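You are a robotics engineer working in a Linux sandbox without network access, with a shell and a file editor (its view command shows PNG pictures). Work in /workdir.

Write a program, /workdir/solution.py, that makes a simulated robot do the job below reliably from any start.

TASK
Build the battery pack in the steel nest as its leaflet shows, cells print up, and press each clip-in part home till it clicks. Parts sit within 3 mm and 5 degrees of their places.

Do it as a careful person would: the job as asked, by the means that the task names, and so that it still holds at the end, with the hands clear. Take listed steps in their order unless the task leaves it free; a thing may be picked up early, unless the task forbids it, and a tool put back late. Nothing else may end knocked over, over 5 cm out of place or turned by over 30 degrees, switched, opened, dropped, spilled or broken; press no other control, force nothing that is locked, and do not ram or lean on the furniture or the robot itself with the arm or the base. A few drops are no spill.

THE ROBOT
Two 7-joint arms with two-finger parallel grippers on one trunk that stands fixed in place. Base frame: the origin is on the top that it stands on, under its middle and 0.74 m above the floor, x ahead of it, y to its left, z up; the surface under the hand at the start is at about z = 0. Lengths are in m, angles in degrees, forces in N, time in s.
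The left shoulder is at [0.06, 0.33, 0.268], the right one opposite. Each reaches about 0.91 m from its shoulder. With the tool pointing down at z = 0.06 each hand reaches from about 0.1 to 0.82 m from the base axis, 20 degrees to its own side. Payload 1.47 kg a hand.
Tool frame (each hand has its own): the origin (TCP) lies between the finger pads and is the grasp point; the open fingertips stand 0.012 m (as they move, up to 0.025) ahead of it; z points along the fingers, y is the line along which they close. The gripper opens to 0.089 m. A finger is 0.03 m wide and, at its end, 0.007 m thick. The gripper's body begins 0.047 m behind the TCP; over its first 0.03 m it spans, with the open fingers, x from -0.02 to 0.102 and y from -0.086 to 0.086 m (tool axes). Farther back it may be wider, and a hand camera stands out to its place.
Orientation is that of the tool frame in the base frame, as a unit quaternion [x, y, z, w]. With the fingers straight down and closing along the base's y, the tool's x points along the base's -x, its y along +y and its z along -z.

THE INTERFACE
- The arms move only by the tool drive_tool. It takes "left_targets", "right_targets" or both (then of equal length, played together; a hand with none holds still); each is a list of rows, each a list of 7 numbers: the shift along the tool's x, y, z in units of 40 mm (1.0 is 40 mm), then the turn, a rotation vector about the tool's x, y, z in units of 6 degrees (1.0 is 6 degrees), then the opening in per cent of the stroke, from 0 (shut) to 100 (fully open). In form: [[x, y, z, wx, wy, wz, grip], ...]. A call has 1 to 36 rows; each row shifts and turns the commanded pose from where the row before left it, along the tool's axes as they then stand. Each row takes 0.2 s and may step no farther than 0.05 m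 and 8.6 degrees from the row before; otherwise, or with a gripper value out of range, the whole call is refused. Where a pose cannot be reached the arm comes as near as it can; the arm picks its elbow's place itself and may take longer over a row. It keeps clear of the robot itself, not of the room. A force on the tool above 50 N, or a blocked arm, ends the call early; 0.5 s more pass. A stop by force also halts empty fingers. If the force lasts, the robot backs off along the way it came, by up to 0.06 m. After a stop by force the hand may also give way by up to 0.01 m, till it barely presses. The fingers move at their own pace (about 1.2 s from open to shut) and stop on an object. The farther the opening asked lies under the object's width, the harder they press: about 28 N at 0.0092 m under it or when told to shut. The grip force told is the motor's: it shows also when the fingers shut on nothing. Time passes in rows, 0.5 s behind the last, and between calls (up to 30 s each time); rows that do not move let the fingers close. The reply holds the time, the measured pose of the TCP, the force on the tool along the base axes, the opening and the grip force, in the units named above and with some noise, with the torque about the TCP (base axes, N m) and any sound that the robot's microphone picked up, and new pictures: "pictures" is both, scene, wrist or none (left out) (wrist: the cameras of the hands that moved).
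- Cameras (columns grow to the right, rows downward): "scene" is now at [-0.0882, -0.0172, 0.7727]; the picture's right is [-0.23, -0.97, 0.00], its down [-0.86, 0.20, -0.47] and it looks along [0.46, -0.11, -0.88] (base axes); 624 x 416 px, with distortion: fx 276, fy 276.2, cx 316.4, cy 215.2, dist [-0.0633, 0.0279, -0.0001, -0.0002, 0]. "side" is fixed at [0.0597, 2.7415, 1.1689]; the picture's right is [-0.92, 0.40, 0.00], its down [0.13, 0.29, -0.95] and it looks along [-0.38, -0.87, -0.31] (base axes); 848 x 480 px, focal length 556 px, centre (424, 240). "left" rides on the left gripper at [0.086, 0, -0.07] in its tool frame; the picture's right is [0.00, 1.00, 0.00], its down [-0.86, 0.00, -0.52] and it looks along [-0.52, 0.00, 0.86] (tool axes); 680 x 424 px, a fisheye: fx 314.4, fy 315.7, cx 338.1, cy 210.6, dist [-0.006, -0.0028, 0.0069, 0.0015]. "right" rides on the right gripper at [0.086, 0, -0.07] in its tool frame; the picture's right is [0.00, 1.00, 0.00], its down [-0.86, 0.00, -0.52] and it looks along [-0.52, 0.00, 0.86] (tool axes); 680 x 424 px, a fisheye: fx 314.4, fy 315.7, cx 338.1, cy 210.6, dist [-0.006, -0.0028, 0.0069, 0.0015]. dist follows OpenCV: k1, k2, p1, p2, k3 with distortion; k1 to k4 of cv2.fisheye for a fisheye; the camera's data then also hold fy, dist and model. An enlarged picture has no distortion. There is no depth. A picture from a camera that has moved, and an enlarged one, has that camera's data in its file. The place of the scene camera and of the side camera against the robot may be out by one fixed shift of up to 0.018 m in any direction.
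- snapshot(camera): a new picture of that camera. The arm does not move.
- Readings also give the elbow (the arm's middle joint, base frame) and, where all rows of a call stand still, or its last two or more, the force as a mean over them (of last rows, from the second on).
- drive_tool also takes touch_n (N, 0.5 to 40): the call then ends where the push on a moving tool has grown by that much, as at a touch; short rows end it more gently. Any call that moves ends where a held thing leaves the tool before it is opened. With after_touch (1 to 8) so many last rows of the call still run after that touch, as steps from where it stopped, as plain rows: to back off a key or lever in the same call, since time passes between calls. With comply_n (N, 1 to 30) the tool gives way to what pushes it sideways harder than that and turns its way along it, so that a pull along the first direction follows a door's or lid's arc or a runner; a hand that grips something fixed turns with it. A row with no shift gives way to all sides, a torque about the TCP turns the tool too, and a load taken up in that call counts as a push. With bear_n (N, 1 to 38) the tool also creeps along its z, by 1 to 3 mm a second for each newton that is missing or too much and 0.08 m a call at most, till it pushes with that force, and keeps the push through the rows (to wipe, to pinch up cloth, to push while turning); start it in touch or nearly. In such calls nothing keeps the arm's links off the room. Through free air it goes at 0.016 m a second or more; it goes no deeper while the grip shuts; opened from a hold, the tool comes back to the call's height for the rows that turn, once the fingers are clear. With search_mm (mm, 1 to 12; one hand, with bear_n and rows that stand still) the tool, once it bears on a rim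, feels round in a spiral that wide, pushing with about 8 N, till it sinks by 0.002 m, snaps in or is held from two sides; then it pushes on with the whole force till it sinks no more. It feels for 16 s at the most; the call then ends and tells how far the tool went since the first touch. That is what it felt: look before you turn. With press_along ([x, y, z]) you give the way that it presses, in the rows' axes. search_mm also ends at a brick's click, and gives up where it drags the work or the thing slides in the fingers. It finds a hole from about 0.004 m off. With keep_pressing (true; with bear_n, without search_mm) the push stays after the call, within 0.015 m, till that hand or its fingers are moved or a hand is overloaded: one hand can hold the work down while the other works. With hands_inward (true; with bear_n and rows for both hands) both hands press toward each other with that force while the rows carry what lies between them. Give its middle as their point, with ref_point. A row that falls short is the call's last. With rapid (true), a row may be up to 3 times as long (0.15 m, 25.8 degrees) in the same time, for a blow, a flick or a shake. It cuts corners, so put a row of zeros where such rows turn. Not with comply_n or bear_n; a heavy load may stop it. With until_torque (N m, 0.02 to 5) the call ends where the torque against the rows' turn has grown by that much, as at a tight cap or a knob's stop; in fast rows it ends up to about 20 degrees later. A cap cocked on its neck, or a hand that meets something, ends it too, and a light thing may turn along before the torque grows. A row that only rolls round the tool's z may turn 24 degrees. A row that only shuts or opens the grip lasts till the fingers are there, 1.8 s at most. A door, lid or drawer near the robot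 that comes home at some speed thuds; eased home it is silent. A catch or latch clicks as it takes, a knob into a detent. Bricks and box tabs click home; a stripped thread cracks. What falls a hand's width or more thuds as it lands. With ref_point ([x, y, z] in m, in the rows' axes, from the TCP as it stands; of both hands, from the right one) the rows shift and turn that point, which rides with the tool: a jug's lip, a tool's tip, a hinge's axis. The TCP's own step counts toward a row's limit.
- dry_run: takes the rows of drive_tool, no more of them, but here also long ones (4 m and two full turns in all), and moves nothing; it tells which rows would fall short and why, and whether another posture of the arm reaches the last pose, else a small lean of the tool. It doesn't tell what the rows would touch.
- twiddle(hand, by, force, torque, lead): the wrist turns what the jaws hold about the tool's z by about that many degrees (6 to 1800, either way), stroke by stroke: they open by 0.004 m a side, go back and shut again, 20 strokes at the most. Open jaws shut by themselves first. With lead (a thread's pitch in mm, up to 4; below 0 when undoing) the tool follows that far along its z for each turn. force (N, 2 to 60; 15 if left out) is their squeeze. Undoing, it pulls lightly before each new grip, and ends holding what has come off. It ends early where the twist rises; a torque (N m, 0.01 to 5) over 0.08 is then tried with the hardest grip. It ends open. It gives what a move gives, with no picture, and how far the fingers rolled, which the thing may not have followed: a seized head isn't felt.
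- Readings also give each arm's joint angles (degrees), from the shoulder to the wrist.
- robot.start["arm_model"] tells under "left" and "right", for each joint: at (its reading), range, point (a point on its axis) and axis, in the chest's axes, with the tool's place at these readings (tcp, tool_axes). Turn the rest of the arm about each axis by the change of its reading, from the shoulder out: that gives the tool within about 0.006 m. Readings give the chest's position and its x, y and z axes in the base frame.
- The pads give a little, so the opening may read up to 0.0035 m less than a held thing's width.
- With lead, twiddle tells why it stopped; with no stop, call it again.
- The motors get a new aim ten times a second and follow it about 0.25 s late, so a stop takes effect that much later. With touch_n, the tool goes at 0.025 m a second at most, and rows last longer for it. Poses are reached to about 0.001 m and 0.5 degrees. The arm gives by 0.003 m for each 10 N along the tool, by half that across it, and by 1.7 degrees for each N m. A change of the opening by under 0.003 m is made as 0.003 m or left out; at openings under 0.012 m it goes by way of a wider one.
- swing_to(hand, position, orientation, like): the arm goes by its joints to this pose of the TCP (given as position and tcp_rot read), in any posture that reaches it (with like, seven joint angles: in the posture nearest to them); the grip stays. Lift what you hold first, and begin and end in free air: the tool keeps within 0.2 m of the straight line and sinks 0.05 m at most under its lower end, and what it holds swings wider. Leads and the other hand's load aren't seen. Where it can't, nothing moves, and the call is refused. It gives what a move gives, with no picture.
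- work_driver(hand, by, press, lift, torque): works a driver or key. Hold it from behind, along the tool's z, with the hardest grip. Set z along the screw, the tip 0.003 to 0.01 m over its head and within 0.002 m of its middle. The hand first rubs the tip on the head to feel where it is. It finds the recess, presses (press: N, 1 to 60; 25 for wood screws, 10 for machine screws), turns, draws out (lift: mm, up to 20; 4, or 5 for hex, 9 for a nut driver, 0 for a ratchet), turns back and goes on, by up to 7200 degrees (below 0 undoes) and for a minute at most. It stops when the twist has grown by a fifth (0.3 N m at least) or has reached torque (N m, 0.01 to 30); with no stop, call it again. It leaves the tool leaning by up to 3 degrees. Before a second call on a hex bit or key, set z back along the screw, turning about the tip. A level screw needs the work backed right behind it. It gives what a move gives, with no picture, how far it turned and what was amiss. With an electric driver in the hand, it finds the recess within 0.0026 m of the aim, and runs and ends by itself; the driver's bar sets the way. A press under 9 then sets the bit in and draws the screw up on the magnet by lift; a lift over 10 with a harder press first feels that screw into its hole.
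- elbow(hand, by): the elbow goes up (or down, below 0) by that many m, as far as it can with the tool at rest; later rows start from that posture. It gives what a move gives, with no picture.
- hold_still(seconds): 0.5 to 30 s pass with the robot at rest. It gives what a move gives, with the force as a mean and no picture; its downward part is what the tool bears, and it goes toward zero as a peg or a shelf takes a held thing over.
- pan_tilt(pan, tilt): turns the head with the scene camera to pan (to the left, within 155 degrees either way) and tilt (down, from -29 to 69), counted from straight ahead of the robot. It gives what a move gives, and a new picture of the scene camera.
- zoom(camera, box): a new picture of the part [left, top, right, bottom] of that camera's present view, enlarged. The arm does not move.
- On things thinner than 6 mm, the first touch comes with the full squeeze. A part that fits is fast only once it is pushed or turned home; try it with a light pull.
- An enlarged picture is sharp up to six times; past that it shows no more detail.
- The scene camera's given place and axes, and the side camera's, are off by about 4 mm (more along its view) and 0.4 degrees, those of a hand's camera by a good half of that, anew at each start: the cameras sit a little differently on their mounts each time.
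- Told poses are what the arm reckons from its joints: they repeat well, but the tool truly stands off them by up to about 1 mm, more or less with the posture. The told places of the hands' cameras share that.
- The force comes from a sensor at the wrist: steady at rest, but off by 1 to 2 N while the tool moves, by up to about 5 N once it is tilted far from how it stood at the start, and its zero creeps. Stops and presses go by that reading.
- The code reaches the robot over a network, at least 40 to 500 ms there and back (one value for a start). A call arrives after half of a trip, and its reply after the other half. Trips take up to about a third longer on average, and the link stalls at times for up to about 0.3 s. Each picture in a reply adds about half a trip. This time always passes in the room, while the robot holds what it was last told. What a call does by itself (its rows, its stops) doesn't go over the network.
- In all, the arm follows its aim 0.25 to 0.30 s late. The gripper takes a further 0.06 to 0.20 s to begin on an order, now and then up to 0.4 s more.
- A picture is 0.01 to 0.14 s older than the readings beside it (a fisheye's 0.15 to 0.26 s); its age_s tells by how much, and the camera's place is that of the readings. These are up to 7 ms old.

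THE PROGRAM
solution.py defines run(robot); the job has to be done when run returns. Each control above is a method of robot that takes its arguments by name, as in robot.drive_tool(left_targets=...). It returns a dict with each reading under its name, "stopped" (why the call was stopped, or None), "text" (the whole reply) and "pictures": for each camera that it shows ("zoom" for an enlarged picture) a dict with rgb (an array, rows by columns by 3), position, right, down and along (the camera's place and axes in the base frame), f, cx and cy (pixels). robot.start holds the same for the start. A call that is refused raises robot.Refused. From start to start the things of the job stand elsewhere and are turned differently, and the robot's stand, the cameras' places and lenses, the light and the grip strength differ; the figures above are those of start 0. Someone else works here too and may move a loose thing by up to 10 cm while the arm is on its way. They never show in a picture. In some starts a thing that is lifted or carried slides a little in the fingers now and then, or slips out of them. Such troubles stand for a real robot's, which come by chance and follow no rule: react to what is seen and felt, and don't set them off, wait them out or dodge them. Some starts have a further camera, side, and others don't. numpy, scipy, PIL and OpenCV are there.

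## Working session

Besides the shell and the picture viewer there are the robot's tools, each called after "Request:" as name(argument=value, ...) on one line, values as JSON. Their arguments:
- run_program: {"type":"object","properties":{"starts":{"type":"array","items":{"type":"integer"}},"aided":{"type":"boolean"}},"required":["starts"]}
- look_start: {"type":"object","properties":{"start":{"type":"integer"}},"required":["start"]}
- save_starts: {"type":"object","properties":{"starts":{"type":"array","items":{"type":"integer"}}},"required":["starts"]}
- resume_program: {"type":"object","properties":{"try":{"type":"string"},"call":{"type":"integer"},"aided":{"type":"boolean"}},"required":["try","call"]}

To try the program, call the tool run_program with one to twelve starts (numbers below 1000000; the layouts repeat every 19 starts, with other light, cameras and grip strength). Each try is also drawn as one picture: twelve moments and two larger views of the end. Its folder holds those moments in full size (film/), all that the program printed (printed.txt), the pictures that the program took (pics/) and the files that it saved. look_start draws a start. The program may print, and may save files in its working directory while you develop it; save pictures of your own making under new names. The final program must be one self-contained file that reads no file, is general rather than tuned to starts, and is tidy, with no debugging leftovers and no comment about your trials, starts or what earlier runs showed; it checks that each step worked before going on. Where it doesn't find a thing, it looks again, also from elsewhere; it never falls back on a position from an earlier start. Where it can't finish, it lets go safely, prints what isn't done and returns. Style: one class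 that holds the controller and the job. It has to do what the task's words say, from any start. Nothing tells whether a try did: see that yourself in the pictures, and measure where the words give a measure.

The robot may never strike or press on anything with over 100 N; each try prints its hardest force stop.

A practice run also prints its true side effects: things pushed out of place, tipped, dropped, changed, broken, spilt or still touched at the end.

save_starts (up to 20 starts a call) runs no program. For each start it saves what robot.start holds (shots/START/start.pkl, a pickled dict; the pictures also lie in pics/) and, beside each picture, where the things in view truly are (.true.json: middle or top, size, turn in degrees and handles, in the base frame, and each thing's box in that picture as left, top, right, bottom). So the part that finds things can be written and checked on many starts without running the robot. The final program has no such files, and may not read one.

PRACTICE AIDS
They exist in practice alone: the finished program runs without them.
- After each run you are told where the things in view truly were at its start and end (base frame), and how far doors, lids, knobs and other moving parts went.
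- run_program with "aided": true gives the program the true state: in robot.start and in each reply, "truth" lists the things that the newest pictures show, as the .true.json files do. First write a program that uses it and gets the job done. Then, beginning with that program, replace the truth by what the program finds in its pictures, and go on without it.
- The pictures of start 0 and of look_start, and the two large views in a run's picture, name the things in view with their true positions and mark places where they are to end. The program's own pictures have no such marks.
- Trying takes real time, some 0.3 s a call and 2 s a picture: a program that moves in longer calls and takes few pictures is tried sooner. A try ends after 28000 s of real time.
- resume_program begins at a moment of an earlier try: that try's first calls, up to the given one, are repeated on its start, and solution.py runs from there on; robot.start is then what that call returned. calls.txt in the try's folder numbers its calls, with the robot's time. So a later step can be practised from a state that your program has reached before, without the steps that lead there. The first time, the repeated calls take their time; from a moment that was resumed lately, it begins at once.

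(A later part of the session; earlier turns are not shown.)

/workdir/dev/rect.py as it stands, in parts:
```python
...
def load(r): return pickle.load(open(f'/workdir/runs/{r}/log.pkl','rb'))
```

Request:
run_program(starts=[100,101,102,103,104,105,106,107,108,109,110,111], aided=true)

```text
start 100: the program ran to its end; ended at 1453 s after 840 calls; force stops 0; side effects: none; picture: runs/036_start100/film.png
truly, at the start (base frame, m): pack chassis middle [0.207, -0.088, 0.023], turned 46.0 degrees; pack cell middle [0.171, -0.458, 0.011], turned -168.0 degrees; spacer pad middle [0.404, -0.217, 0.01], turned 93.0 degrees; pack cell middle [0.299, -0.441, 0.013], turned -90.0 degrees; protection board middle [0.447, -0.44, 0.021], turned -90.0 degrees; tab bridge middle [0.073, -0.489, 0.005], turned 173.0 degrees; terminal block middle [0.371, -0.565, 0.012], turned -90.0 degrees; fuse middle [0.304, -0.547, 0.011], turned -96.0 degrees; pack cover middle [0.385, -0.071, 0.023], turned -23.0 degrees; terminal cap middle [0.496, -0.526, 0.01], turned 152.0 degrees; new anvil middle [0.365, 0.05, 0.019], turned -90.0 degrees; work t-shirt middle [0.134, -0.744, 0.046], its own corners (two of the hem, then the upper outer ends) [[0.092, -0.841, 0.002], [0.11, -0.81, 0.002], [0.174, -0.841, 0.031], [0.16, -0.839, 0.004]], the middle of its top edge [0.156, -0.685, 0.079], 12% lying open; anvil holder middle [0.365, 0.05, 0.005], turned -90.0 degrees; stop bar middle [0.293, 0.2, 0.096], turned -90.0 degrees; upper die shoe middle [0.287, 0.2, 0.073], turned -90.0 degrees; knurled nut middle [0.242, 0.2, 0.055], turned -90.0 degrees
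truly, at the end (base frame, m): pack chassis middle [0.271, -0.28, 0.038], turned -90.0 degrees; pack cell middle [0.271, -0.255, 0.051], turned -90.0 degrees; spacer pad middle [0.272, -0.252, 0.043], turned 90.0 degrees; pack cell middle [0.272, -0.255, 0.036], turned -90.0 degrees; protection board middle [0.271, -0.328, 0.039], turned -90.0 degrees; tab bridge middle [0.271, -0.302, 0.043], turned -89.0 degrees; terminal block middle [0.271, -0.336, 0.053], turned -90.0 degrees; fuse middle [0.271, -0.319, 0.047], turned 90.0 degrees; pack cover middle [0.271, -0.28, 0.046], turned -90.0 degrees; terminal cap middle [0.271, -0.336, 0.068], turned 90.0 degrees; work t-shirt middle [0.134, -0.744, 0.046], its own corners (two of the hem, then the upper outer ends) [[0.092, -0.841, 0.002], [0.11, -0.81, 0.002], [0.174, -0.841, 0.031], [0.16, -0.839, 0.004]], the middle of its top edge [0.156, -0.685, 0.079], 12% lying open; folded work t-shirt middle [0.124, -1.029, 0.029], turned -89.0 degrees; folded work t-shirt middle [0.141, -1.024, 0.009], turned -91.0 degrees
calls 840 real 2164s home 10

start 101: the program ran to its end; ended at 1690 s after 1025 calls; force stops 0; side effects: none; picture: runs/036_start101/film.png
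truly, at the start (base frame, m): pack chassis middle [0.164, 0.087, 0.023], turned 77.0 degrees; pack cell middle [0.165, -0.26, 0.013], turned -15.0 degrees; spacer pad middle [0.38, -0.221, 0.01], turned 89.0 degrees; pack cell middle [0.296, -0.426, 0.01], turned -170.0 degrees; protection board middle [0.397, -0.29, 0.021], turned -90.0 degrees; tab bridge middle [0.14, -0.392, 0.013], turned 168.0 degrees; terminal block middle [0.38, -0.421, 0.011], turned -90.0 degrees; fuse middle [0.278, -0.371, 0.011], turned -142.0 degrees; pack cover middle [0.332, -0.017, 0.023], turned -91.0 degrees; terminal cap middle [0.427, -0.417, 0.011], turned -40.0 degrees; pack leaflet middle [0.582, -0.202, 0.133], turned -87.0 degrees; pack kit board middle [0.285, -0.13, 0.008], turned -90.0 degrees; work t-shirt middle [0.084, -0.594, 0.046], its own corners (two of the hem, then the upper outer ends) [[0.042, -0.691, 0.002], [0.06, -0.66, 0.002], [0.124, -0.691, 0.031], [0.11, -0.689, 0.004]], the middle of its top edge [0.106, -0.535, 0.079], 12% lying open; assembly nest middle [0.22, -0.13, 0.018], turned -90.0 degrees; folded work t-shirt middle [0.074, -0.879, 0.029], turned -89.0 degrees; folded work t-shirt middle [0.091, -0.874, 0.009], turned -91.0 degrees
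truly, at the end (base frame, m): pack chassis middle [0.221, -0.129, 0.038], turned -90.0 degrees; pack cell middle [0.222, -0.103, 0.051], turned -90.0 degrees; spacer pad middle [0.222, -0.101, 0.043], turned 90.0 degrees; pack cell middle [0.222, -0.104, 0.036], turned -90.0 degrees; protection board middle [0.221, -0.177, 0.039], turned -90.0 degrees; terminal block middle [0.221, -0.185, 0.053], turned -91.0 degrees; fuse middle [0.221, -0.168, 0.047], turned 89.0 degrees; pack cover middle [0.221, -0.129, 0.046], turned -90.0 degrees; terminal cap middle [0.221, -0.185, 0.068], turned -91.0 degrees; work t-shirt middle [0.085, -0.59, 0.042], its own corners (two of the hem, then the upper outer ends) [[0.042, -0.691, 0.002], [0.06, -0.66, 0.002], [0.128, -0.69, 0.035], [0.11, -0.689, 0.004]], the middle of its top edge [0.108, -0.523, 0.049], 13% lying open; folded work t-shirt middle [0.074, -0.879, 0.029], turned -89.0 degrees; folded work t-shirt middle [0.091, -0.874, 0.009], turned -91.0 degrees; burnt anvil middle [0.335, 0.47, 0.014], turned -90.0 degrees; stop bar middle [0.243, 0.35, 0.096], turned -90.0 degrees; upper die shoe middle [0.237, 0.35, 0.073], turned -90.0 degrees
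calls 1025 real 4226s home 10

start 102: the program ran to its end; ended at 1643 s after 986 calls; force stops 0; side effects: none; picture: runs/036_start102/film.png
truly, at the start (base frame, m): pack chassis middle [0.2, 0.113, 0.023], turned -112.0 degrees; pack cell middle [0.136, -0.211, 0.005], turned 169.0 degrees; spacer pad middle [0.365, -0.196, 0.016], turned -53.0 degrees; pack cell middle [0.299, -0.241, 0.013], turned -90.0 degrees; protection board middle [0.447, -0.24, 0.021], turned -90.0 degrees; tab bridge middle [0.195, -0.313, 0.013], turned 178.0 degrees; terminal block middle [0.462, -0.367, 0.012], turned -90.0 degrees; fuse middle [0.319, -0.336, 0.011], turned 68.0 degrees; pack cover middle [0.45, 0.033, 0.023], turned -72.0 degrees; terminal cap middle [0.494, -0.319, 0.01], turned -152.0 degrees; pack kit board middle [0.335, -0.08, 0.008], turned -90.0 degrees; assembly nest middle [0.27, -0.08, 0.018], turned -90.0 degrees; new anvil middle [0.365, 0.25, 0.019], turned -90.0 degrees; anvil holder middle [0.365, 0.25, 0.005], turned -90.0 degrees; pack leaflet middle [0.645, -0.127, 0.133], turned -87.0 degrees; stop bar middle [0.293, 0.4, 0.096], turned -90.0 degrees
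truly, at the end (base frame, m): pack chassis middle [0.271, -0.079, 0.038], turned -90.0 degrees; pack cell middle [0.271, -0.054, 0.051], turned -90.0 degrees; spacer pad middle [0.271, -0.051, 0.043], turned -90.0 degrees; pack cell middle [0.271, -0.054, 0.036], turned -90.0 degrees; protection board middle [0.271, -0.127, 0.039], turned -90.0 degrees; tab bridge middle [0.271, -0.101, 0.043], turned -90.0 degrees; terminal block middle [0.271, -0.135, 0.053], turned -90.0 degrees; fuse middle [0.271, -0.118, 0.047], turned 90.0 degrees; pack cover middle [0.271, -0.079, 0.046], turned -90.0 degrees; terminal cap middle [0.271, -0.135, 0.068], turned 90.0 degrees; folded work t-shirt middle [0.124, -0.829, 0.029], turned -89.0 degrees; work t-shirt middle [0.134, -0.544, 0.046], its own corners (two of the hem, then the upper outer ends) [[0.092, -0.641, 0.002], [0.11, -0.61, 0.002], [0.174, -0.641, 0.031], [0.16, -0.639, 0.004]], the middle of its top edge [0.156, -0.485, 0.079], 12% lying open; folded work t-shirt middle [0.141, -0.824, 0.009], turned -91.0 degrees; stop bar middle [0.293, 0.4, 0.096], turned -90.0 degrees; upper die shoe middle [0.287, 0.4, 0.073], turned -90.0 degrees; knurled nut middle [0.242, 0.4, 0.055], turned -90.0 degrees
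calls 986 real 2411s home 10

start 103: the program ran to its end; ended at 1469 s after 829 calls; force stops 0; side effects: none; picture: runs/036_start103/film.png
truly, at the start (base frame, m): pack chassis middle [0.279, 0.216, 0.022], turned 118.0 degrees; pack cell middle [0.02, -0.196, 0.005], turned -86.0 degrees; spacer pad middle [0.403, -0.12, 0.01], turned 152.0 degrees; pack cell middle [0.299, -0.241, 0.013], turned -90.0 degrees; protection board middle [0.447, -0.24, 0.021], turned -90.0 degrees; tab bridge middle [0.094, -0.121, 0.005], turned 172.0 degrees; terminal block middle [0.331, -0.349, 0.014], turned -134.0 degrees; fuse middle [0.385, -0.359, 0.011], turned -105.0 degrees; pack cover middle [0.419, 0.088, 0.023], turned -114.0 degrees; terminal cap middle [0.427, -0.308, 0.014], turned -54.0 degrees; pack kit board middle [0.335, -0.08, 0.008], turned -90.0 degrees; new anvil middle [0.365, 0.25, 0.019], turned -90.0 degrees; anvil holder middle [0.365, 0.25, 0.005], turned -90.0 degrees; pack leaflet middle [0.618, -0.178, 0.133], turned -88.0 degrees; assembly nest middle [0.27, -0.08, 0.018], turned -90.0 degrees; die leaflet middle [0.604, 0.4, 0.133], turned -90.0 degrees
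truly, at the end (base frame, m): pack chassis middle [0.271, -0.079, 0.038], turned -90.0 degrees; spacer pad middle [0.272, -0.05, 0.043], turned 90.0 degrees; pack cell middle [0.271, -0.054, 0.051], turned -90.0 degrees; protection board middle [0.271, -0.127, 0.039], turned -90.0 degrees; terminal block middle [0.271, -0.135, 0.053], turned -90.0 degrees; fuse middle [0.271, -0.118, 0.047], turned 90.0 degrees; pack cover middle [0.271, -0.079, 0.046], turned -90.0 degrees; terminal cap middle [0.271, -0.135, 0.068], turned -90.0 degrees; folded work t-shirt middle [0.124, -0.829, 0.029], turned -89.0 degrees; work t-shirt middle [0.134, -0.544, 0.046], its own corners (two of the hem, then the upper outer ends) [[0.092, -0.641, 0.002], [0.11, -0.61, 0.002], [0.174, -0.641, 0.031], [0.16, -0.639, 0.004]], the middle of its top edge [0.156, -0.485, 0.079], 12% lying open; folded work t-shirt middle [0.141, -0.824, 0.009], turned -91.0 degrees; stop bar middle [0.293, 0.4, 0.096], turned -90.0 degrees; upper die shoe middle [0.287, 0.4, 0.073], turned -90.0 degrees; knurled nut middle [0.242, 0.4, 0.055], turned -90.0 degrees; burnt anvil middle [0.385, 0.52, 0.014], turned -90.0 degrees; keeper plate middle [0.259, 0.4, 0.044], turned -90.0 degrees
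calls 829 real 2194s home 10

start 104: the program ran to its end; ended at 2212 s after 1333 calls; force stops 6, the hardest at 76 N; side effects: none; picture: runs/036_start104/film.png
truly, at the start (base frame, m): pack chassis middle [0.26, -0.136, 0.023], turned -74.0 degrees; pack cell middle [0.046, -0.575, 0.005], turned -12.0 degrees; spacer pad middle [0.362, -0.578, 0.016], turned 1.0 degrees; pack cell middle [0.299, -0.541, 0.013], turned -90.0 degrees; protection board middle [0.447, -0.54, 0.021], turned -90.0 degrees; tab bridge middle [0.031, -0.445, 0.005], turned -16.0 degrees; terminal block middle [0.394, -0.674, 0.006], turned 171.0 degrees; fuse middle [0.338, -0.651, 0.011], turned 6.0 degrees; pack cover middle [0.443, -0.365, 0.023], turned -120.0 degrees; terminal cap middle [0.473, -0.691, 0.006], turned -84.0 degrees; stop bar middle [0.293, 0.1, 0.096], turned -90.0 degrees; work t-shirt middle [0.134, -0.844, 0.046], its own corners (two of the hem, then the upper outer ends) [[0.092, -0.941, 0.002], [0.11, -0.91, 0.002], [0.173, -0.941, 0.031], [0.16, -0.939, 0.004]], the middle of its top edge [0.156, -0.785, 0.079], 12% lying open; upper die shoe middle [0.287, 0.1, 0.073], turned -90.0 degrees; new anvil middle [0.365, -0.05, 0.019], turned -90.0 degrees; anvil holder middle [0.365, -0.05, 0.005], turned -90.0 degrees; knurled nut middle [0.242, 0.1, 0.055], turned -90.0 degrees
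truly, at the end (base frame, m): pack chassis middle [0.272, -0.38, 0.038], turned -90.0 degrees; pack cell middle [0.272, -0.356, 0.051], turned -90.0 degrees; spacer pad middle [0.272, -0.352, 0.043], turned 90.0 degrees; pack cell middle [0.272, -0.356, 0.036], turned -90.0 degrees; protection board middle [0.272, -0.428, 0.039], turned -90.0 degrees; tab bridge middle [0.272, -0.403, 0.043], turned -90.0 degrees; terminal block middle [0.272, -0.436, 0.053], turned -90.0 degrees; fuse middle [0.272, -0.419, 0.047], turned -90.0 degrees; pack cover middle [0.272, -0.38, 0.046], turned -90.0 degrees; terminal cap middle [0.272, -0.436, 0.068], turned 90.0 degrees; work t-shirt middle [0.134, -0.844, 0.046], its own corners (two of the hem, then the upper outer ends) [[0.092, -0.941, 0.002], [0.11, -0.91, 0.002], [0.173, -0.941, 0.031], [0.16, -0.939, 0.004]], the middle of its top edge [0.156, -0.785, 0.079], 12% lying open
calls 1333 real 3074s home 10

start 105: the program ran to its end; ended at 1431 s after 852 calls; force stops 0; side effects: none; picture: runs/036_start105/film.png
truly, at the start (base frame, m): pack chassis middle [0.384, 0.18, 0.023], turned -170.0 degrees; pack cell middle [0.048, -0.168, 0.005], turned 33.0 degrees; spacer pad middle [0.46, -0.107, 0.01], turned 63.0 degrees; pack cell middle [0.299, -0.241, 0.013], turned -90.0 degrees; protection board middle [0.447, -0.24, 0.021], turned -90.0 degrees; tab bridge middle [0.168, -0.186, 0.005], turned -85.0 degrees; terminal block middle [0.422, -0.369, 0.01], turned -90.0 degrees; fuse middle [0.173, -0.068, 0.003], turned 167.0 degrees; pack cover middle [0.415, 0.031, 0.023], turned -55.0 degrees; terminal cap middle [0.484, -0.309, 0.014], turned -173.0 degrees; pack leaflet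 middle [0.645, -0.049, 0.133], turned -94.0 degrees; work t-shirt middle [0.134, -0.544, 0.046], its own corners (two of the hem, then the upper outer ends) [[0.092, -0.641, 0.002], [0.11, -0.61, 0.002], [0.173, -0.641, 0.031], [0.16, -0.639, 0.004]], the middle of its top edge [0.156, -0.485, 0.079], 12% lying open; pack kit board middle [0.335, -0.08, 0.008], turned -90.0 degrees; assembly nest middle [0.27, -0.08, 0.018], turned -90.0 degrees; new anvil middle [0.365, 0.25, 0.019], turned -90.0 degrees; folded work t-shirt middle [0.124, -0.829, 0.029], turned -89.0 degrees
truly, at the end (base frame, m): pack chassis middle [0.271, -0.079, 0.038], turned -90.0 degrees; pack cell middle [0.271, -0.054, 0.051], turned -89.0 degrees; spacer pad middle [0.271, -0.051, 0.043], turned 90.0 degrees; pack cell middle [0.271, -0.054, 0.036], turned -90.0 degrees; protection board middle [0.271, -0.127, 0.039], turned -90.0 degrees; tab bridge middle [0.271, -0.101, 0.043], turned -90.0 degrees; terminal block middle [0.271, -0.135, 0.053], turned 90.0 degrees; fuse middle [0.271, -0.118, 0.047], turned 90.0 degrees; pack cover middle [0.271, -0.079, 0.046], turned -90.0 degrees; terminal cap middle [0.271, -0.135, 0.068], turned -90.0 degrees; folded work t-shirt middle [0.124, -0.829, 0.029], turned -89.0 degrees; work t-shirt middle [0.134, -0.544, 0.046], its own corners (two of the hem, then the upper outer ends) [[0.092, -0.641, 0.002], [0.11, -0.61, 0.002], [0.173, -0.641, 0.031], [0.16, -0.639, 0.004]], the middle of its top edge [0.156, -0.485, 0.079], 12% lying open; folded work t-shirt middle [0.141, -0.824, 0.009], turned -91.0 degrees; stop bar middle [0.293, 0.4, 0.096], turned -90.0 degrees; upper die shoe middle [0.287, 0.4, 0.073], turned -90.0 degrees; knurled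 nut middle [0.242, 0.4, 0.055], turned -90.0 degrees
calls 852 real 2174s home 10

start 106: the program ran to its end; ended at 1454 s after 854 calls; force stops 0; side effects: none; picture: runs/036_start106/film.png
truly, at the start (base frame, m): pack chassis middle [0.175, 0.036, 0.022], turned 12.0 degrees; pack cell middle [0.213, -0.339, 0.013], turned 85.0 degrees; spacer pad middle [0.416, -0.087, 0.01], turned -168.0 degrees; pack cell middle [0.301, -0.276, 0.013], turned 40.0 degrees; protection board middle [0.447, -0.29, 0.021], turned -90.0 degrees; tab bridge middle [0.129, -0.225, 0.005], turned 174.0 degrees; terminal block middle [0.367, -0.38, 0.025], turned -90.0 degrees; fuse middle [0.493, -0.391, 0.007], turned -25.0 degrees; pack cover middle [0.369, 0.094, 0.023], turned 83.0 degrees; terminal cap middle [0.457, -0.416, 0.011], turned 34.0 degrees; pack leaflet middle [0.657, -0.123, 0.133], turned -86.0 degrees; pack kit board middle [0.335, -0.13, 0.008], turned -90.0 degrees; assembly nest middle [0.27, -0.13, 0.018], turned -90.0 degrees; new anvil middle [0.365, 0.2, 0.019], turned -90.0 degrees; anvil holder middle [0.365, 0.2, 0.005], turned -90.0 degrees; work t-shirt middle [0.134, -0.594, 0.046], its own corners (two of the hem, then the upper outer ends) [[0.092, -0.691, 0.002], [0.11, -0.66, 0.002], [0.174, -0.691, 0.031], [0.16, -0.689, 0.004]], the middle of its top edge [0.156, -0.535, 0.079], 12% lying open
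truly, at the end (base frame, m): pack chassis middle [0.271, -0.129, 0.038], turned -90.0 degrees; pack cell middle [0.271, -0.104, 0.036], turned -90.0 degrees; spacer pad middle [0.271, -0.101, 0.043], turned -90.0 degrees; pack cell middle [0.271, -0.104, 0.051], turned -90.0 degrees; protection board middle [0.271, -0.177, 0.039], turned -90.0 degrees; terminal block middle [0.271, -0.185, 0.053], turned -90.0 degrees; fuse middle [0.271, -0.168, 0.047], turned 90.0 degrees; pack cover middle [0.271, -0.129, 0.046], turned -90.0 degrees; terminal cap middle [0.271, -0.185, 0.068], turned -90.0 degrees; work t-shirt middle [0.135, -0.589, 0.043], its own corners (two of the hem, then the upper outer ends) [[0.092, -0.691, 0.002], [0.11, -0.66, 0.002], [0.176, -0.69, 0.034], [0.16, -0.689, 0.004]], the middle of its top edge [0.159, -0.518, 0.063], 13% lying open; folded work t-shirt middle [0.124, -0.879, 0.029], turned -89.0 degrees; folded work t-shirt middle [0.141, -0.874, 0.009], turned -91.0 degrees
calls 854 real 2367s home 10

start 107: the program ran to its end; ended at 2220 s after 1314 calls; force stops 0; side effects: none; picture: runs/036_start107/film.png
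truly, at the start (base frame, m): pack chassis middle [0.233, 0.085, 0.023], turned -4.0 degrees; pack cell middle [0.149, -0.25, 0.009], turned 138.0 degrees; spacer pad middle [0.457, -0.054, 0.01], turned -7.0 degrees; pack cell middle [0.299, -0.241, 0.013], turned -90.0 degrees; protection board middle [0.447, -0.24, 0.021], turned -90.0 degrees; tab bridge middle [0.172, -0.368, 0.009], turned -109.0 degrees; terminal block middle [0.304, -0.368, 0.011], turned -90.0 degrees; fuse middle [0.383, -0.352, 0.011], turned -30.0 degrees; pack cover middle [0.413, 0.105, 0.023], turned -13.0 degrees; terminal cap middle [0.496, -0.357, 0.01], turned -134.0 degrees; pack leaflet middle [0.658, -0.152, 0.133], turned -87.0 degrees; pack kit board middle [0.335, -0.08, 0.008], turned -90.0 degrees; new anvil middle [0.365, 0.25, 0.019], turned -90.0 degrees; assembly nest middle [0.27, -0.08, 0.018], turned -90.0 degrees; anvil holder middle [0.365, 0.25, 0.005], turned -90.0 degrees; stop bar middle [0.293, 0.4, 0.096], turned -90.0 degrees
truly, at the end (base frame, m): pack chassis middle [0.271, -0.079, 0.038], turned -90.0 degrees; pack cell middle [0.271, -0.054, 0.051], turned -90.0 degrees; spacer pad middle [0.271, -0.051, 0.043], turned -90.0 degrees; pack cell middle [0.271, -0.054, 0.036], turned -90.0 degrees; protection board middle [0.271, -0.127, 0.039], turned -91.0 degrees; tab bridge middle [0.271, -0.101, 0.043], turned -91.0 degrees; terminal block middle [0.271, -0.135, 0.053], turned -90.0 degrees; fuse middle [0.271, -0.118, 0.047], turned 90.0 degrees; pack cover middle [0.271, -0.079, 0.046], turned -90.0 degrees; terminal cap middle [0.271, -0.135, 0.068], turned 90.0 degrees; folded work t-shirt middle [0.124, -0.829, 0.029], turned -89.0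 degrees; folded work t-shirt middle [0.141, -0.824, 0.009], turned -91.0 degrees; work t-shirt middle [0.139, -0.54, 0.041], its own corners (two of the hem, then the upper outer ends) [[0.092, -0.641, 0.002], [0.11, -0.61, 0.002], [0.187, -0.64, 0.038], [0.16, -0.639, 0.001]], the middle of its top edge [0.157, -0.465, 0.055], 14% lying open; stop bar middle [0.293, 0.4, 0.096], turned -90.0 degrees; upper die shoe middle [0.287, 0.4, 0.073], turned -90.0 degrees; knurled nut middle [0.242, 0.4, 0.055], turned -90.0 degrees
calls 1314 real 3719s home 10

start 108: the program ran to its end; ended at 1398 s after 836 calls; force stops 0; side effects: none; picture: runs/036_start108/film.png
truly, at the start (base frame, m): pack chassis middle [0.253, 0.069, 0.023], turned -166.0 degrees; pack cell middle [0.174, -0.157, 0.011], turned 126.0 degrees; spacer pad middle [0.414, -0.059, 0.01], turned 52.0 degrees; pack cell middle [0.299, -0.241, 0.013], turned -90.0 degrees; protection board middle [0.447, -0.24, 0.021], turned -90.0 degrees; tab bridge middle [0.264, -0.329, 0.013], turned 77.0 degrees; terminal block middle [0.325, -0.356, 0.014], turned -101.0 degrees; fuse middle [0.394, -0.366, 0.008], turned -95.0 degrees; pack cover middle [0.426, 0.143, 0.023], turned 78.0 degrees; terminal cap middle [0.466, -0.349, 0.014], turned -73.0 degrees; pack kit board middle [0.335, -0.08, 0.008], turned -90.0 degrees; assembly nest middle [0.27, -0.08, 0.018], turned -90.0 degrees; new anvil middle [0.365, 0.25, 0.019], turned -90.0 degrees; anvil holder middle [0.365, 0.25, 0.005], turned -90.0 degrees; pack leaflet middle [0.644, -0.104, 0.133], turned -98.0 degrees; stop bar middle [0.293, 0.4, 0.096], turned -90.0 degrees
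truly, at the end (base frame, m): pack chassis middle [0.271, -0.08, 0.038], turned -90.0 degrees; pack cell middle [0.272, -0.054, 0.051], turned -90.0 degrees; spacer pad middle [0.271, -0.052, 0.043], turned 90.0 degrees; pack cell middle [0.271, -0.054, 0.036], turned -90.0 degrees; protection board middle [0.271, -0.128, 0.039], turned -90.0 degrees; tab bridge middle [0.271, -0.102, 0.043], turned -90.0 degrees; terminal block middle [0.271, -0.136, 0.053], turned -90.0 degrees; fuse middle [0.271, -0.119, 0.047], turned 90.0 degrees; pack cover middle [0.271, -0.08, 0.046], turned -90.0 degrees; terminal cap middle [0.271, -0.136, 0.068], turned -90.0 degrees; folded work t-shirt middle [0.124, -0.829, 0.029], turned -89.0 degrees; work t-shirt middle [0.134, -0.544, 0.046], its own corners (two of the hem, then the upper outer ends) [[0.092, -0.641, 0.002], [0.11, -0.61, 0.002], [0.174, -0.641, 0.031], [0.16, -0.639, 0.004]], the middle of its top edge [0.156, -0.485, 0.079], 12% lying open; folded work t-shirt middle [0.141, -0.824, 0.009], turned -91.0 degrees; stop bar middle [0.293, 0.4, 0.096], turned -90.0 degrees; upper die shoe middle [0.287, 0.4, 0.073], turned -90.0 degrees; knurled nut middle [0.242, 0.4, 0.055], turned -90.0 degrees
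calls 836 real 2146s home 10

start 109: the program ran to its end; ended at 1799 s after 985 calls; force stops 0; side effects: none; picture: runs/036_start109/film.png
truly, at the start (base frame, m): pack chassis middle [0.263, 0.209, 0.022], turned 52.0 degrees; pack cell middle [0.185, -0.233, 0.013], turned 37.0 degrees; spacer pad middle [0.395, -0.143, 0.01], turned 78.0 degrees; pack cell middle [0.299, -0.241, 0.013], turned -90.0 degrees; protection board middle [0.447, -0.24, 0.021], turned -90.0 degrees; tab bridge middle [0.199, -0.401, 0.005], turned 153.0 degrees; terminal block middle [0.328, -0.332, 0.014], turned -156.0 degrees; fuse middle [0.351, -0.365, 0.007], turned -90.0 degrees; pack cover middle [0.405, 0.009, 0.023], turned 62.0 degrees; terminal cap middle [0.475, -0.342, 0.014], turned 21.0 degrees; pack leaflet middle [0.65, -0.111, 0.133], turned -83.0 degrees; pack kit board middle [0.335, -0.08, 0.008], turned -90.0 degrees; assembly nest middle [0.27, -0.08, 0.018], turned -90.0 degrees; new anvil middle [0.365, 0.25, 0.019], turned -90.0 degrees; anvil holder middle [0.365, 0.25, 0.005], turned -90.0 degrees; work t-shirt middle [0.134, -0.544, 0.046], its own corners (two of the hem, then the upper outer ends) [[0.092, -0.641, 0.002], [0.11, -0.61, 0.002], [0.173, -0.641, 0.031], [0.16, -0.639, 0.004]], the middle of its top edge [0.156, -0.485, 0.079], 12% lying open
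truly, at the end (base frame, m): pack chassis middle [0.272, -0.079, 0.038], turned -90.0 degrees; pack cell middle [0.272, -0.054, 0.051], turned -90.0 degrees; spacer pad middle [0.272, -0.051, 0.043], turned 90.0 degrees; pack cell middle [0.271, -0.054, 0.036], turned -90.0 degrees; protection board middle [0.272, -0.127, 0.039], turned -90.0 degrees; tab bridge middle [0.272, -0.101, 0.043], turned -90.0 degrees; terminal block middle [0.272, -0.135, 0.053], turned -90.0 degrees; fuse middle [0.272, -0.118, 0.047], turned -90.0 degrees; pack cover middle [0.272, -0.079, 0.046], turned -90.0 degrees; terminal cap middle [0.272, -0.135, 0.068], turned 90.0 degrees; folded work t-shirt middle [0.124, -0.829, 0.029], turned -89.0 degrees; work t-shirt middle [0.134, -0.544, 0.046], its own corners (two of the hem, then the upper outer ends) [[0.092, -0.641, 0.002], [0.11, -0.61, 0.002], [0.173, -0.641, 0.031], [0.16, -0.639, 0.004]], the middle of its top edge [0.156, -0.485, 0.079], 12% lying open; folded work t-shirt middle [0.141, -0.824, 0.009], turned -91.0 degrees; stop bar middle [0.293, 0.4, 0.096], turned -90.0 degrees; upper die shoe middle [0.287, 0.4, 0.073], turned -90.0 degrees; knurled nut middle [0.242, 0.4, 0.055], turned -90.0 degrees
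calls 985 real 2652s home 10

start 110: the program ran to its end; ended at 2005 s after 983 calls; force stops 0; side effects: none; picture: runs/036_start110/film.png
truly, at the start (base frame, m): pack chassis middle [0.233, -0.012, 0.023], turned -108.0 degrees; pack cell middle [0.151, -0.473, 0.01], turned -146.0 degrees; spacer pad middle [0.376, -0.352, 0.01], turned -179.0 degrees; pack cell middle [0.299, -0.441, 0.013], turned -90.0 degrees; protection board middle [0.447, -0.44, 0.021], turned -90.0 degrees; tab bridge middle [0.099, -0.583, 0.005], turned -107.0 degrees; terminal block middle [0.426, -0.515, 0.014], turned 163.0 degrees; fuse middle [0.301, -0.511, 0.011], turned -138.0 degrees; pack cover middle [0.428, -0.194, 0.023], turned -115.0 degrees; terminal cap middle [0.301, -0.554, 0.014], turned -85.0 degrees; work t-shirt middle [0.134, -0.744, 0.046], its own corners (two of the hem, then the upper outer ends) [[0.092, -0.841, 0.002], [0.11, -0.81, 0.002], [0.174, -0.841, 0.031], [0.16, -0.839, 0.004]], the middle of its top edge [0.156, -0.685, 0.079], 12% lying open; new anvil middle [0.365, 0.05, 0.019], turned -90.0 degrees; anvil holder middle [0.365, 0.05, 0.005], turned -90.0 degrees; stop bar middle [0.293, 0.2, 0.096], turned -90.0 degrees; upper die shoe middle [0.287, 0.2, 0.073], turned -90.0 degrees; knurled nut middle [0.242, 0.2, 0.055], turned -90.0 degrees
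truly, at the end (base frame, m): pack chassis middle [0.271, -0.28, 0.038], turned -90.0 degrees; pack cell middle [0.271, -0.255, 0.051], turned -90.0 degrees; spacer pad middle [0.272, -0.252, 0.043], turned -90.0 degrees; pack cell middle [0.271, -0.254, 0.036], turned -90.0 degrees; protection board middle [0.271, -0.328, 0.039], turned -90.0 degrees; terminal block middle [0.271, -0.336, 0.053], turned -90.0 degrees; fuse middle [0.271, -0.319, 0.047], turned 90.0 degrees; pack cover middle [0.271, -0.28, 0.046], turned -90.0 degrees; terminal cap middle [0.271, -0.336, 0.068], turned -90.0 degrees; work t-shirt middle [0.134, -0.744, 0.046], its own corners (two of the hem, then the upper outer ends) [[0.092, -0.841, 0.002], [0.11, -0.81, 0.002], [0.174, -0.841, 0.031], [0.16, -0.839, 0.004]], the middle of its top edge [0.156, -0.685, 0.079], 12% lying open; folded work t-shirt middle [0.124, -1.029, 0.029], turned -89.0 degrees; folded work t-shirt middle [0.141, -1.024, 0.009], turned -91.0 degrees
calls 983 real 2796s home 10

start 111: the program ran to its end; ended at 1373 s after 800 calls; force stops 0; side effects: none; picture: runs/036_start111/film.png
truly, at the start (base frame, m): pack chassis middle [0.246, 0.18, 0.023], turned 47.0 degrees; pack cell middle [0.16, -0.122, 0.01], turned -148.0 degrees; spacer pad middle [0.37, -0.208, 0.018], turned 83.0 degrees; pack cell middle [0.299, -0.241, 0.013], turned -90.0 degrees; protection board middle [0.447, -0.24, 0.021], turned -90.0 degrees; tab bridge middle [0.259, -0.33, 0.013], turned -135.0 degrees; terminal block middle [0.367, -0.33, 0.025], turned -90.0 degrees; fuse middle [0.429, -0.306, 0.011], turned 84.0 degrees; pack cover middle [0.456, -0.034, 0.023], turned -114.0 degrees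; terminal cap middle [0.422, -0.355, 0.014], turned -25.0 degrees; pack kit board middle [0.335, -0.08, 0.008], turned -90.0 degrees; assembly nest middle [0.27, -0.08, 0.018], turned -90.0 degrees; pack leaflet middle [0.657, -0.148, 0.133], turned -84.0 degrees; new anvil middle [0.365, 0.25, 0.019], turned -90.0 degrees; anvil holder middle [0.365, 0.25, 0.005], turned -90.0 degrees; work t-shirt middle [0.134, -0.544, 0.046], its own corners (two of the hem, then the upper outer ends) [[0.092, -0.641, 0.002], [0.11, -0.61, 0.002], [0.174, -0.641, 0.031], [0.16, -0.639, 0.004]], the middle of its top edge [0.156, -0.485, 0.079], 12% lying open
truly, at the end (base frame, m): pack chassis middle [0.271, -0.079, 0.038], turned -90.0 degrees; pack cell middle [0.271, -0.054, 0.051], turned -90.0 degrees; spacer pad middle [0.271, -0.051, 0.043], turned 90.0 degrees; pack cell middle [0.27, -0.054, 0.036], turned -90.0 degrees; protection board middle [0.271, -0.127, 0.039], turned -90.0 degrees; tab bridge middle [0.271, -0.102, 0.043], turned -90.0 degrees; terminal block middle [0.271, -0.135, 0.053], turned -90.0 degrees; fuse middle [0.271, -0.118, 0.047], turned 89.0 degrees; pack cover middle [0.271, -0.079, 0.046], turned -90.0 degrees; terminal cap middle [0.271, -0.135, 0.068], turned 90.0 degrees; folded work t-shirt middle [0.124, -0.829, 0.029], turned -89.0 degrees; work t-shirt middle [0.134, -0.544, 0.046], its own corners (two of the hem, then the upper outer ends) [[0.092, -0.641, 0.002], [0.11, -0.61, 0.002], [0.174, -0.641, 0.031], [0.16, -0.639, 0.004]], the middle of its top edge [0.156, -0.485, 0.079], 12% lying open; folded work t-shirt middle [0.141, -0.824, 0.009], turned -91.0 degrees; stop bar middle [0.293, 0.4, 0.096], turned -90.0 degrees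; upper die shoe middle [0.287, 0.4, 0.073], turned -90.0 degrees; knurled nut middle [0.242, 0.4, 0.055], turned -90.0 degrees
calls 800 real 2075s home 10
```

```bash
cd /workdir/dev; grep -n -i "force\b\|stopp\|above\|blocked\|follow_nest" /workdir/runs/036_start104/log.txt | cut -c1-260 | head -30; echo; for r in /workdir/runs/036_*; do echo $r $(grep -c ELBOW $r/log.txt) $(grep -c "<follow_nest" $r/log.txt) $(grep -c "heard" $r/log.txt); done; cat st5.py; python st5.py 036
```

```text
35:  #94 drive {} p[ 614.8 -504.3  187.5] F[ 1.7 -0.5  4.8] gap89.3 g0 stopped in row 14 (right hand): the force on the tool passed its limit at 76 N (the readings are from after the stop); the commanded pose is now the measured one 
36:  #99 drive {} p[ 615.2 -505.4  188.6] F[ 2.2 -1.   4.9] gap89.0 g0 stopped in row 13 (right hand): the force on the tool passed its limit at 57 N (the readings are from after the stop); the commanded pose is now the measured one 
37:  #103 drive {} p[ 616.1 -504.6  187.2] F[ 0.9 -0.2  5. ] gap89.0 g0 stopped in row 13 (right hand): the force on the tool passed its limit at 73 N (the readings are from after the stop); the commanded pose is now the measured one 
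43:  #113 drive {} p[ 612.7 -559.4  190.2] F[-0.3 -0.7  1.4] gap89.0 g0 stopped in row 12 (right hand): the force on the tool passed its limit at 68 N (the readings are from after the stop); the commanded pose is now the measured one 
44:  #118 drive {} p[ 613.4 -559.3  188.9] F[-1.   0.2  1.8] gap89.0 g0 stopped in row 10 (right hand): the force on the tool passed its limit at 70 N (the readings are from after the stop); the commanded pose is now the measured one 
45:  #122 drive {} p[ 613.2 -561.2  189.1] F[ 0.3 -0.6  1.8] gap89.0 g0 stopped in row 11 (right hand): the force on the tool passed its limit at 70 N (the readings are from after the stop); the commanded pose is now the measured one 
115:  follow_nest() @383 t991
117:  <follow_nest -> None [0. 0. 0.]r[0. 0. 0.]
171:    #490 drive {} p[ 363.3 -578.    51.8] F[0.5 0.  0.2] gap24.0 g0 stopped in row 3 (right hand): the held thing left the tool; the commanded pose is now the measured one 
176:  follow_nest() @491 t1238
178:  <follow_nest -> None [0. 0. 0.]r[0. 0. 0.]
190:    #528 drive {} p[ 372.5 -579.1   35.9] F[-0.1 -0.1  0. ] gap39.7 g0 stopped in row 1 (right hand): the held thing left the tool; the commanded pose is now the measured one 
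229:  follow_nest() @593 t1474
231:  <follow_nest -> None [0. 0. 0.]r[0. 0. 0.]
255:  follow_nest() @668 t1657
257:  <follow_nest -> None [0. 0. 0.]r[0. 0. 0.]
308:  follow_nest() @773 t1898
311:  <follow_nest -> None [0. 0. 0.]r[0. 0. 0.]
504:  follow_nest() @1200 t2819
506:  <follow_nest -> None [0. 0. 0.]r[0. 0. 0.]

/workdir/runs/036_start100 8 3 6
/workdir/runs/036_start101 7 8 6
/workdir/runs/036_start102 0 5 6
/workdir/runs/036_start103 0 3 6
/workdir/runs/036_start104 0 6 6
/workdir/runs/036_start105 0 2 6
/workdir/runs/036_start106 14 4 6
/workdir/runs/036_start107 14 8 6
/workdir/runs/036_start108 0 1 6
/workdir/runs/036_start109 0 7 6
/workdir/runs/036_start110 0 4 6
/workdir/runs/036_start111 0 2 6
import pickle,glob,sys,numpy as np
for f in sorted(sum([glob.glob(f'/workdir/runs/{p}*/truth.pkl') for p in sys.argv[1:]],[])):
    T=pickle.load(open(f,'rb'));out=[]
    for name in T:
        if name in ('pack chassis','pack cell','spacer pad','protection board','tab bridge','terminal block','fuse','pack cover','terminal cap','folded work t-shirt'): continue
        last=None
        for c,t in T[name]:
            v=np.concatenate([np.ravel(x) for k,x in t.items() if k not in('name','box','yaw','tilt','size') and isinstance(x,list)]+[[t.get('yaw',0)/1000]]).astype(float)
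            if last is not None and len(v)==len(last) and np.abs(v-last).max()>0.0025: out.append(f'{name} {lc}->{c} {1000*np.abs(v-last).max():.0f}')
            last,lc=v,c
    if out: print(f.split('/')[3],out[:6])
036_start101 ['work t-shirt 410->411 3', 'work t-shirt 411->412 12', 'work t-shirt 455->456 6', 'work t-shirt 458->459 3', 'work t-shirt 471->472 27', 'work t-shirt 476->485 6']
036_start104 ['pack leaflet 93->94 5', 'pack leaflet 100->101 109', 'pack leaflet 102->103 109', 'pack leaflet 123->124 34', 'pack leaflet 126->127 14', 'pack leaflet 130->131 8']
036_start106 ['work t-shirt 289->290 11', 'work t-shirt 290->291 17', 'work t-shirt 291->292 14', 'work t-shirt 293->294 12']
036_start107 ['work t-shirt 502->654 28']
```

```bash
cd /workdir/dev; sed -n 25,60p /workdir/runs/036_start104/log.txt | cut -c1-200; python - <<'EOF'
import pickle
T=pickle.load(open('/workdir/runs/036_start104/truth.pkl','rb'))
last=None
for c,t in T['pack leaflet']:
    s={k:v for k,v in t.items() if k not in('box','name')}
    if s!=last: print(c,s)
    last=s
EOF
```

```text
  spot(terminal block) -> False [179.1 297.3  -2.8]r[-48.  -38.1 -78.2]
  identify o007 e0.50 c0.88 ev0.45 st2 [175.8 300.   -2.7]r[-35.3  39.8  84.6] mk1.0
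  #77 dry: 'row 18: the arm is stretched; short by 0.008 m and 9.0 degrees; anothe'
  #81 dry: 'row 11: the arm is stretched; short by 0.005 m and 2.0 degrees; anothe'
  #84 dry: 'row 6: the arm is stretched; short by 0.007 m and 0.0 degrees; another'
  travel(right) -> False
  #85 dry: 'row 8: the arm is stretched; short by 0.008 m and 1.0 degrees; another'
  #89 dry: 'row 8: the arm is stretched; short by 0.008 m and 1.0 degrees; another'
  #92 dry: 'row 6: the arm is stretched; short by 0.008 m and 0.0 degrees; another'
  travel(right) -> False
  #94 drive {} p[ 614.8 -504.3  187.5] F[ 1.7 -0.5  4.8] gap89.3 g0 stopped in row 14 (right hand): the force on the tool passed its limit at 76 N (the readings are from after the stop); the commanded
  #99 drive {} p[ 615.2 -505.4  188.6] F[ 2.2 -1.   4.9] gap89.0 g0 stopped in row 13 (right hand): the force on the tool passed its limit at 57 N (the readings are from after the stop); the commanded
  #103 drive {} p[ 616.1 -504.6  187.2] F[ 0.9 -0.2  5. ] gap89.0 g0 stopped in row 13 (right hand): the force on the tool passed its limit at 73 N (the readings are from after the stop); the commande
  travel(right) -> False
  #104 dry: 'row 7: the arm is stretched; short by 0.009 m and 7.0 degrees; another'
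  #108 dry: 'row 9: the arm is stretched; short by 0.02 m and 2.0 degrees; another '
  #111 dry: 'row 5: the arm is stretched; short by 0.026 m and 0.0 degrees; another'
  travel(right) -> False
  #113 drive {} p[ 612.7 -559.4  190.2] F[-0.3 -0.7  1.4] gap89.0 g0 stopped in row 12 (right hand): the force on the tool passed its limit at 68 N (the readings are from after the stop); the commande
  #118 drive {} p[ 613.4 -559.3  188.9] F[-1.   0.2  1.8] gap89.0 g0 stopped in row 10 (right hand): the force on the tool passed its limit at 70 N (the readings are from after the stop); the commande
  #122 drive {} p[ 613.2 -561.2  189.1] F[ 0.3 -0.6  1.8] gap89.0 g0 stopped in row 11 (right hand): the force on the tool passed its limit at 70 N (the readings are from after the stop); the commande
  travel(right) -> False
  travel(right) -> False
  identify o008 e0.39 c0.62 ev0.18 st4 [174.4 328.   -2.7]r[ 69.  -63.7  67.4] mk1.0
  survey([terminal block]) @142 t477
    spot(terminal block) -> False [ 32.1 144.4  42.6]r[-170.    46.6   -9.3]
  <survey -> [terminal block]
  identify o009 e0.44 c0.33 ev0.27 st3 [ 35.5 142.8   1. ]r[ -7.2   3.3 148.9] mk-0.0
  identify o010 e0.51 c0.25 ev0.36 st5 [ 28.1 148.4  -0.8]r[  3.3  11.3 -30.6] mk-0.3
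  survey([terminal block]) @184 t552
    spot(terminal block) -> False [-19.4 151.9  36.2]r[-26.4  48.3  55.5]
  <survey -> [terminal block]
  identify o011 e0.39 c0.79 ev0.16 st3 [ -8.2 184.3  49.3]r[101.9  57.8 -60.4] mk-0.0
  identify o012 e0.37 c0.74 ev0.14 st3 [-28.3 157.2  38.8]r[-93.7 -54.7 -89.2] mk-1.0
  survey([terminal block]) @220 t624
    spot(terminal block) -> False [251.8  84.1  12.8]r[-80.4  49.3  47.7]
10 {'centre': [0.648, -0.428, 0.133], 'size': [0.42, 0.193, 0.265], 'yaw': -91.0, 'tilt': 0, 'foot_top_z': [0.0, 0.265]}
94 {'centre': [0.643, -0.428, 0.133], 'size': [0.42, 0.193, 0.265], 'yaw': -92.0, 'tilt': 0, 'foot_top_z': [0.0, 0.266]}
97 {'centre': [0.643, -0.428, 0.133], 'size': [0.42, 0.193, 0.265], 'yaw': -92.0, 'tilt': 0, 'foot_top_z': [0.0, 0.265]}
99 {'centre': [0.643, -0.429, 0.133], 'size': [0.42, 0.193, 0.265], 'yaw': -92.0, 'tilt': 0, 'foot_top_z': [0.0, 0.265]}
101 {'centre': [0.534, -0.424, 0.162], 'size': [0.42, 0.193, 0.265], 'yaw': -92.0, 'tilt': 41, 'foot_top_z': [-0.002, 0.325]}
102 {'centre': [0.535, -0.424, 0.162], 'size': [0.42, 0.193, 0.265], 'yaw': -92.0, 'tilt': 40, 'foot_top_z': [-0.002, 0.325]}
103 {'centre': [0.644, -0.429, 0.133], 'size': [0.42, 0.193, 0.265], 'yaw': -93.0, 'tilt': 0, 'foot_top_z': [0.0, 0.266]}
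107 {'centre': [0.644, -0.429, 0.133], 'size': [0.42, 0.193, 0.265], 'yaw': -93.0, 'tilt': 0, 'foot_top_z': [0.0, 0.265]}
124 {'centre': [0.678, -0.426, 0.14], 'size': [0.42, 0.193, 0.265], 'yaw': -97.0, 'tilt': 5, 'foot_top_z': [0.0, 0.28]}
125 {'centre': [0.678, -0.426, 0.14], 'size': [0.42, 0.193, 0.265], 'yaw': -97.0, 'tilt': 4, 'foot_top_z': [0.0, 0.28]}
126 {'centre': [0.678, -0.426, 0.14], 'size': [0.42, 0.193, 0.265], 'yaw': -97.0, 'tilt': 4, 'foot_top_z': [0.0, 0.279]}
127 {'centre': [0.677, -0.429, 0.133], 'size': [0.42, 0.193, 0.265], 'yaw': -94.0, 'tilt': 0, 'foot_top_z': [0.0, 0.265]}
131 {'centre': [0.683, -0.43, 0.137], 'size': [0.42, 0.193, 0.265], 'yaw': -94.0, 'tilt': 2, 'foot_top_z': [0.0, 0.273]}
132 {'centre': [0.682, -0.43, 0.137], 'size': [0.42, 0.193, 0.265], 'yaw': -94.0, 'tilt': 2, 'foot_top_z': [0.0, 0.273]}
133 {'centre': [0.693, -0.432, 0.14], 'size': [0.42, 0.193, 0.265], 'yaw': -93.0, 'tilt': 5, 'foot_top_z': [0.0, 0.28]}
134 {'centre': [0.693, -0.432, 0.14], 'size': [0.42, 0.193, 0.265], 'yaw': -93.0, 'tilt': 4, 'foot_top_z': [0.0, 0.279]}
135 {'centre': [0.693, -0.432, 0.139], 'size': [0.42, 0.193, 0.265], 'yaw': -93.0, 'tilt': 4, 'foot_top_z': [0.0, 0.279]}
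136 {'centre': [0.69, -0.434, 0.133], 'size': [0.42, 0.193, 0.265], 'yaw': -91.0, 'tilt': 0, 'foot_top_z': [0.0, 0.265]}
140 {'centre': [0.691, -0.434, 0.133], 'size': [0.42, 0.193, 0.265], 'yaw': -91.0, 'tilt': 0, 'foot_top_z': [0.0, 0.265]}
```

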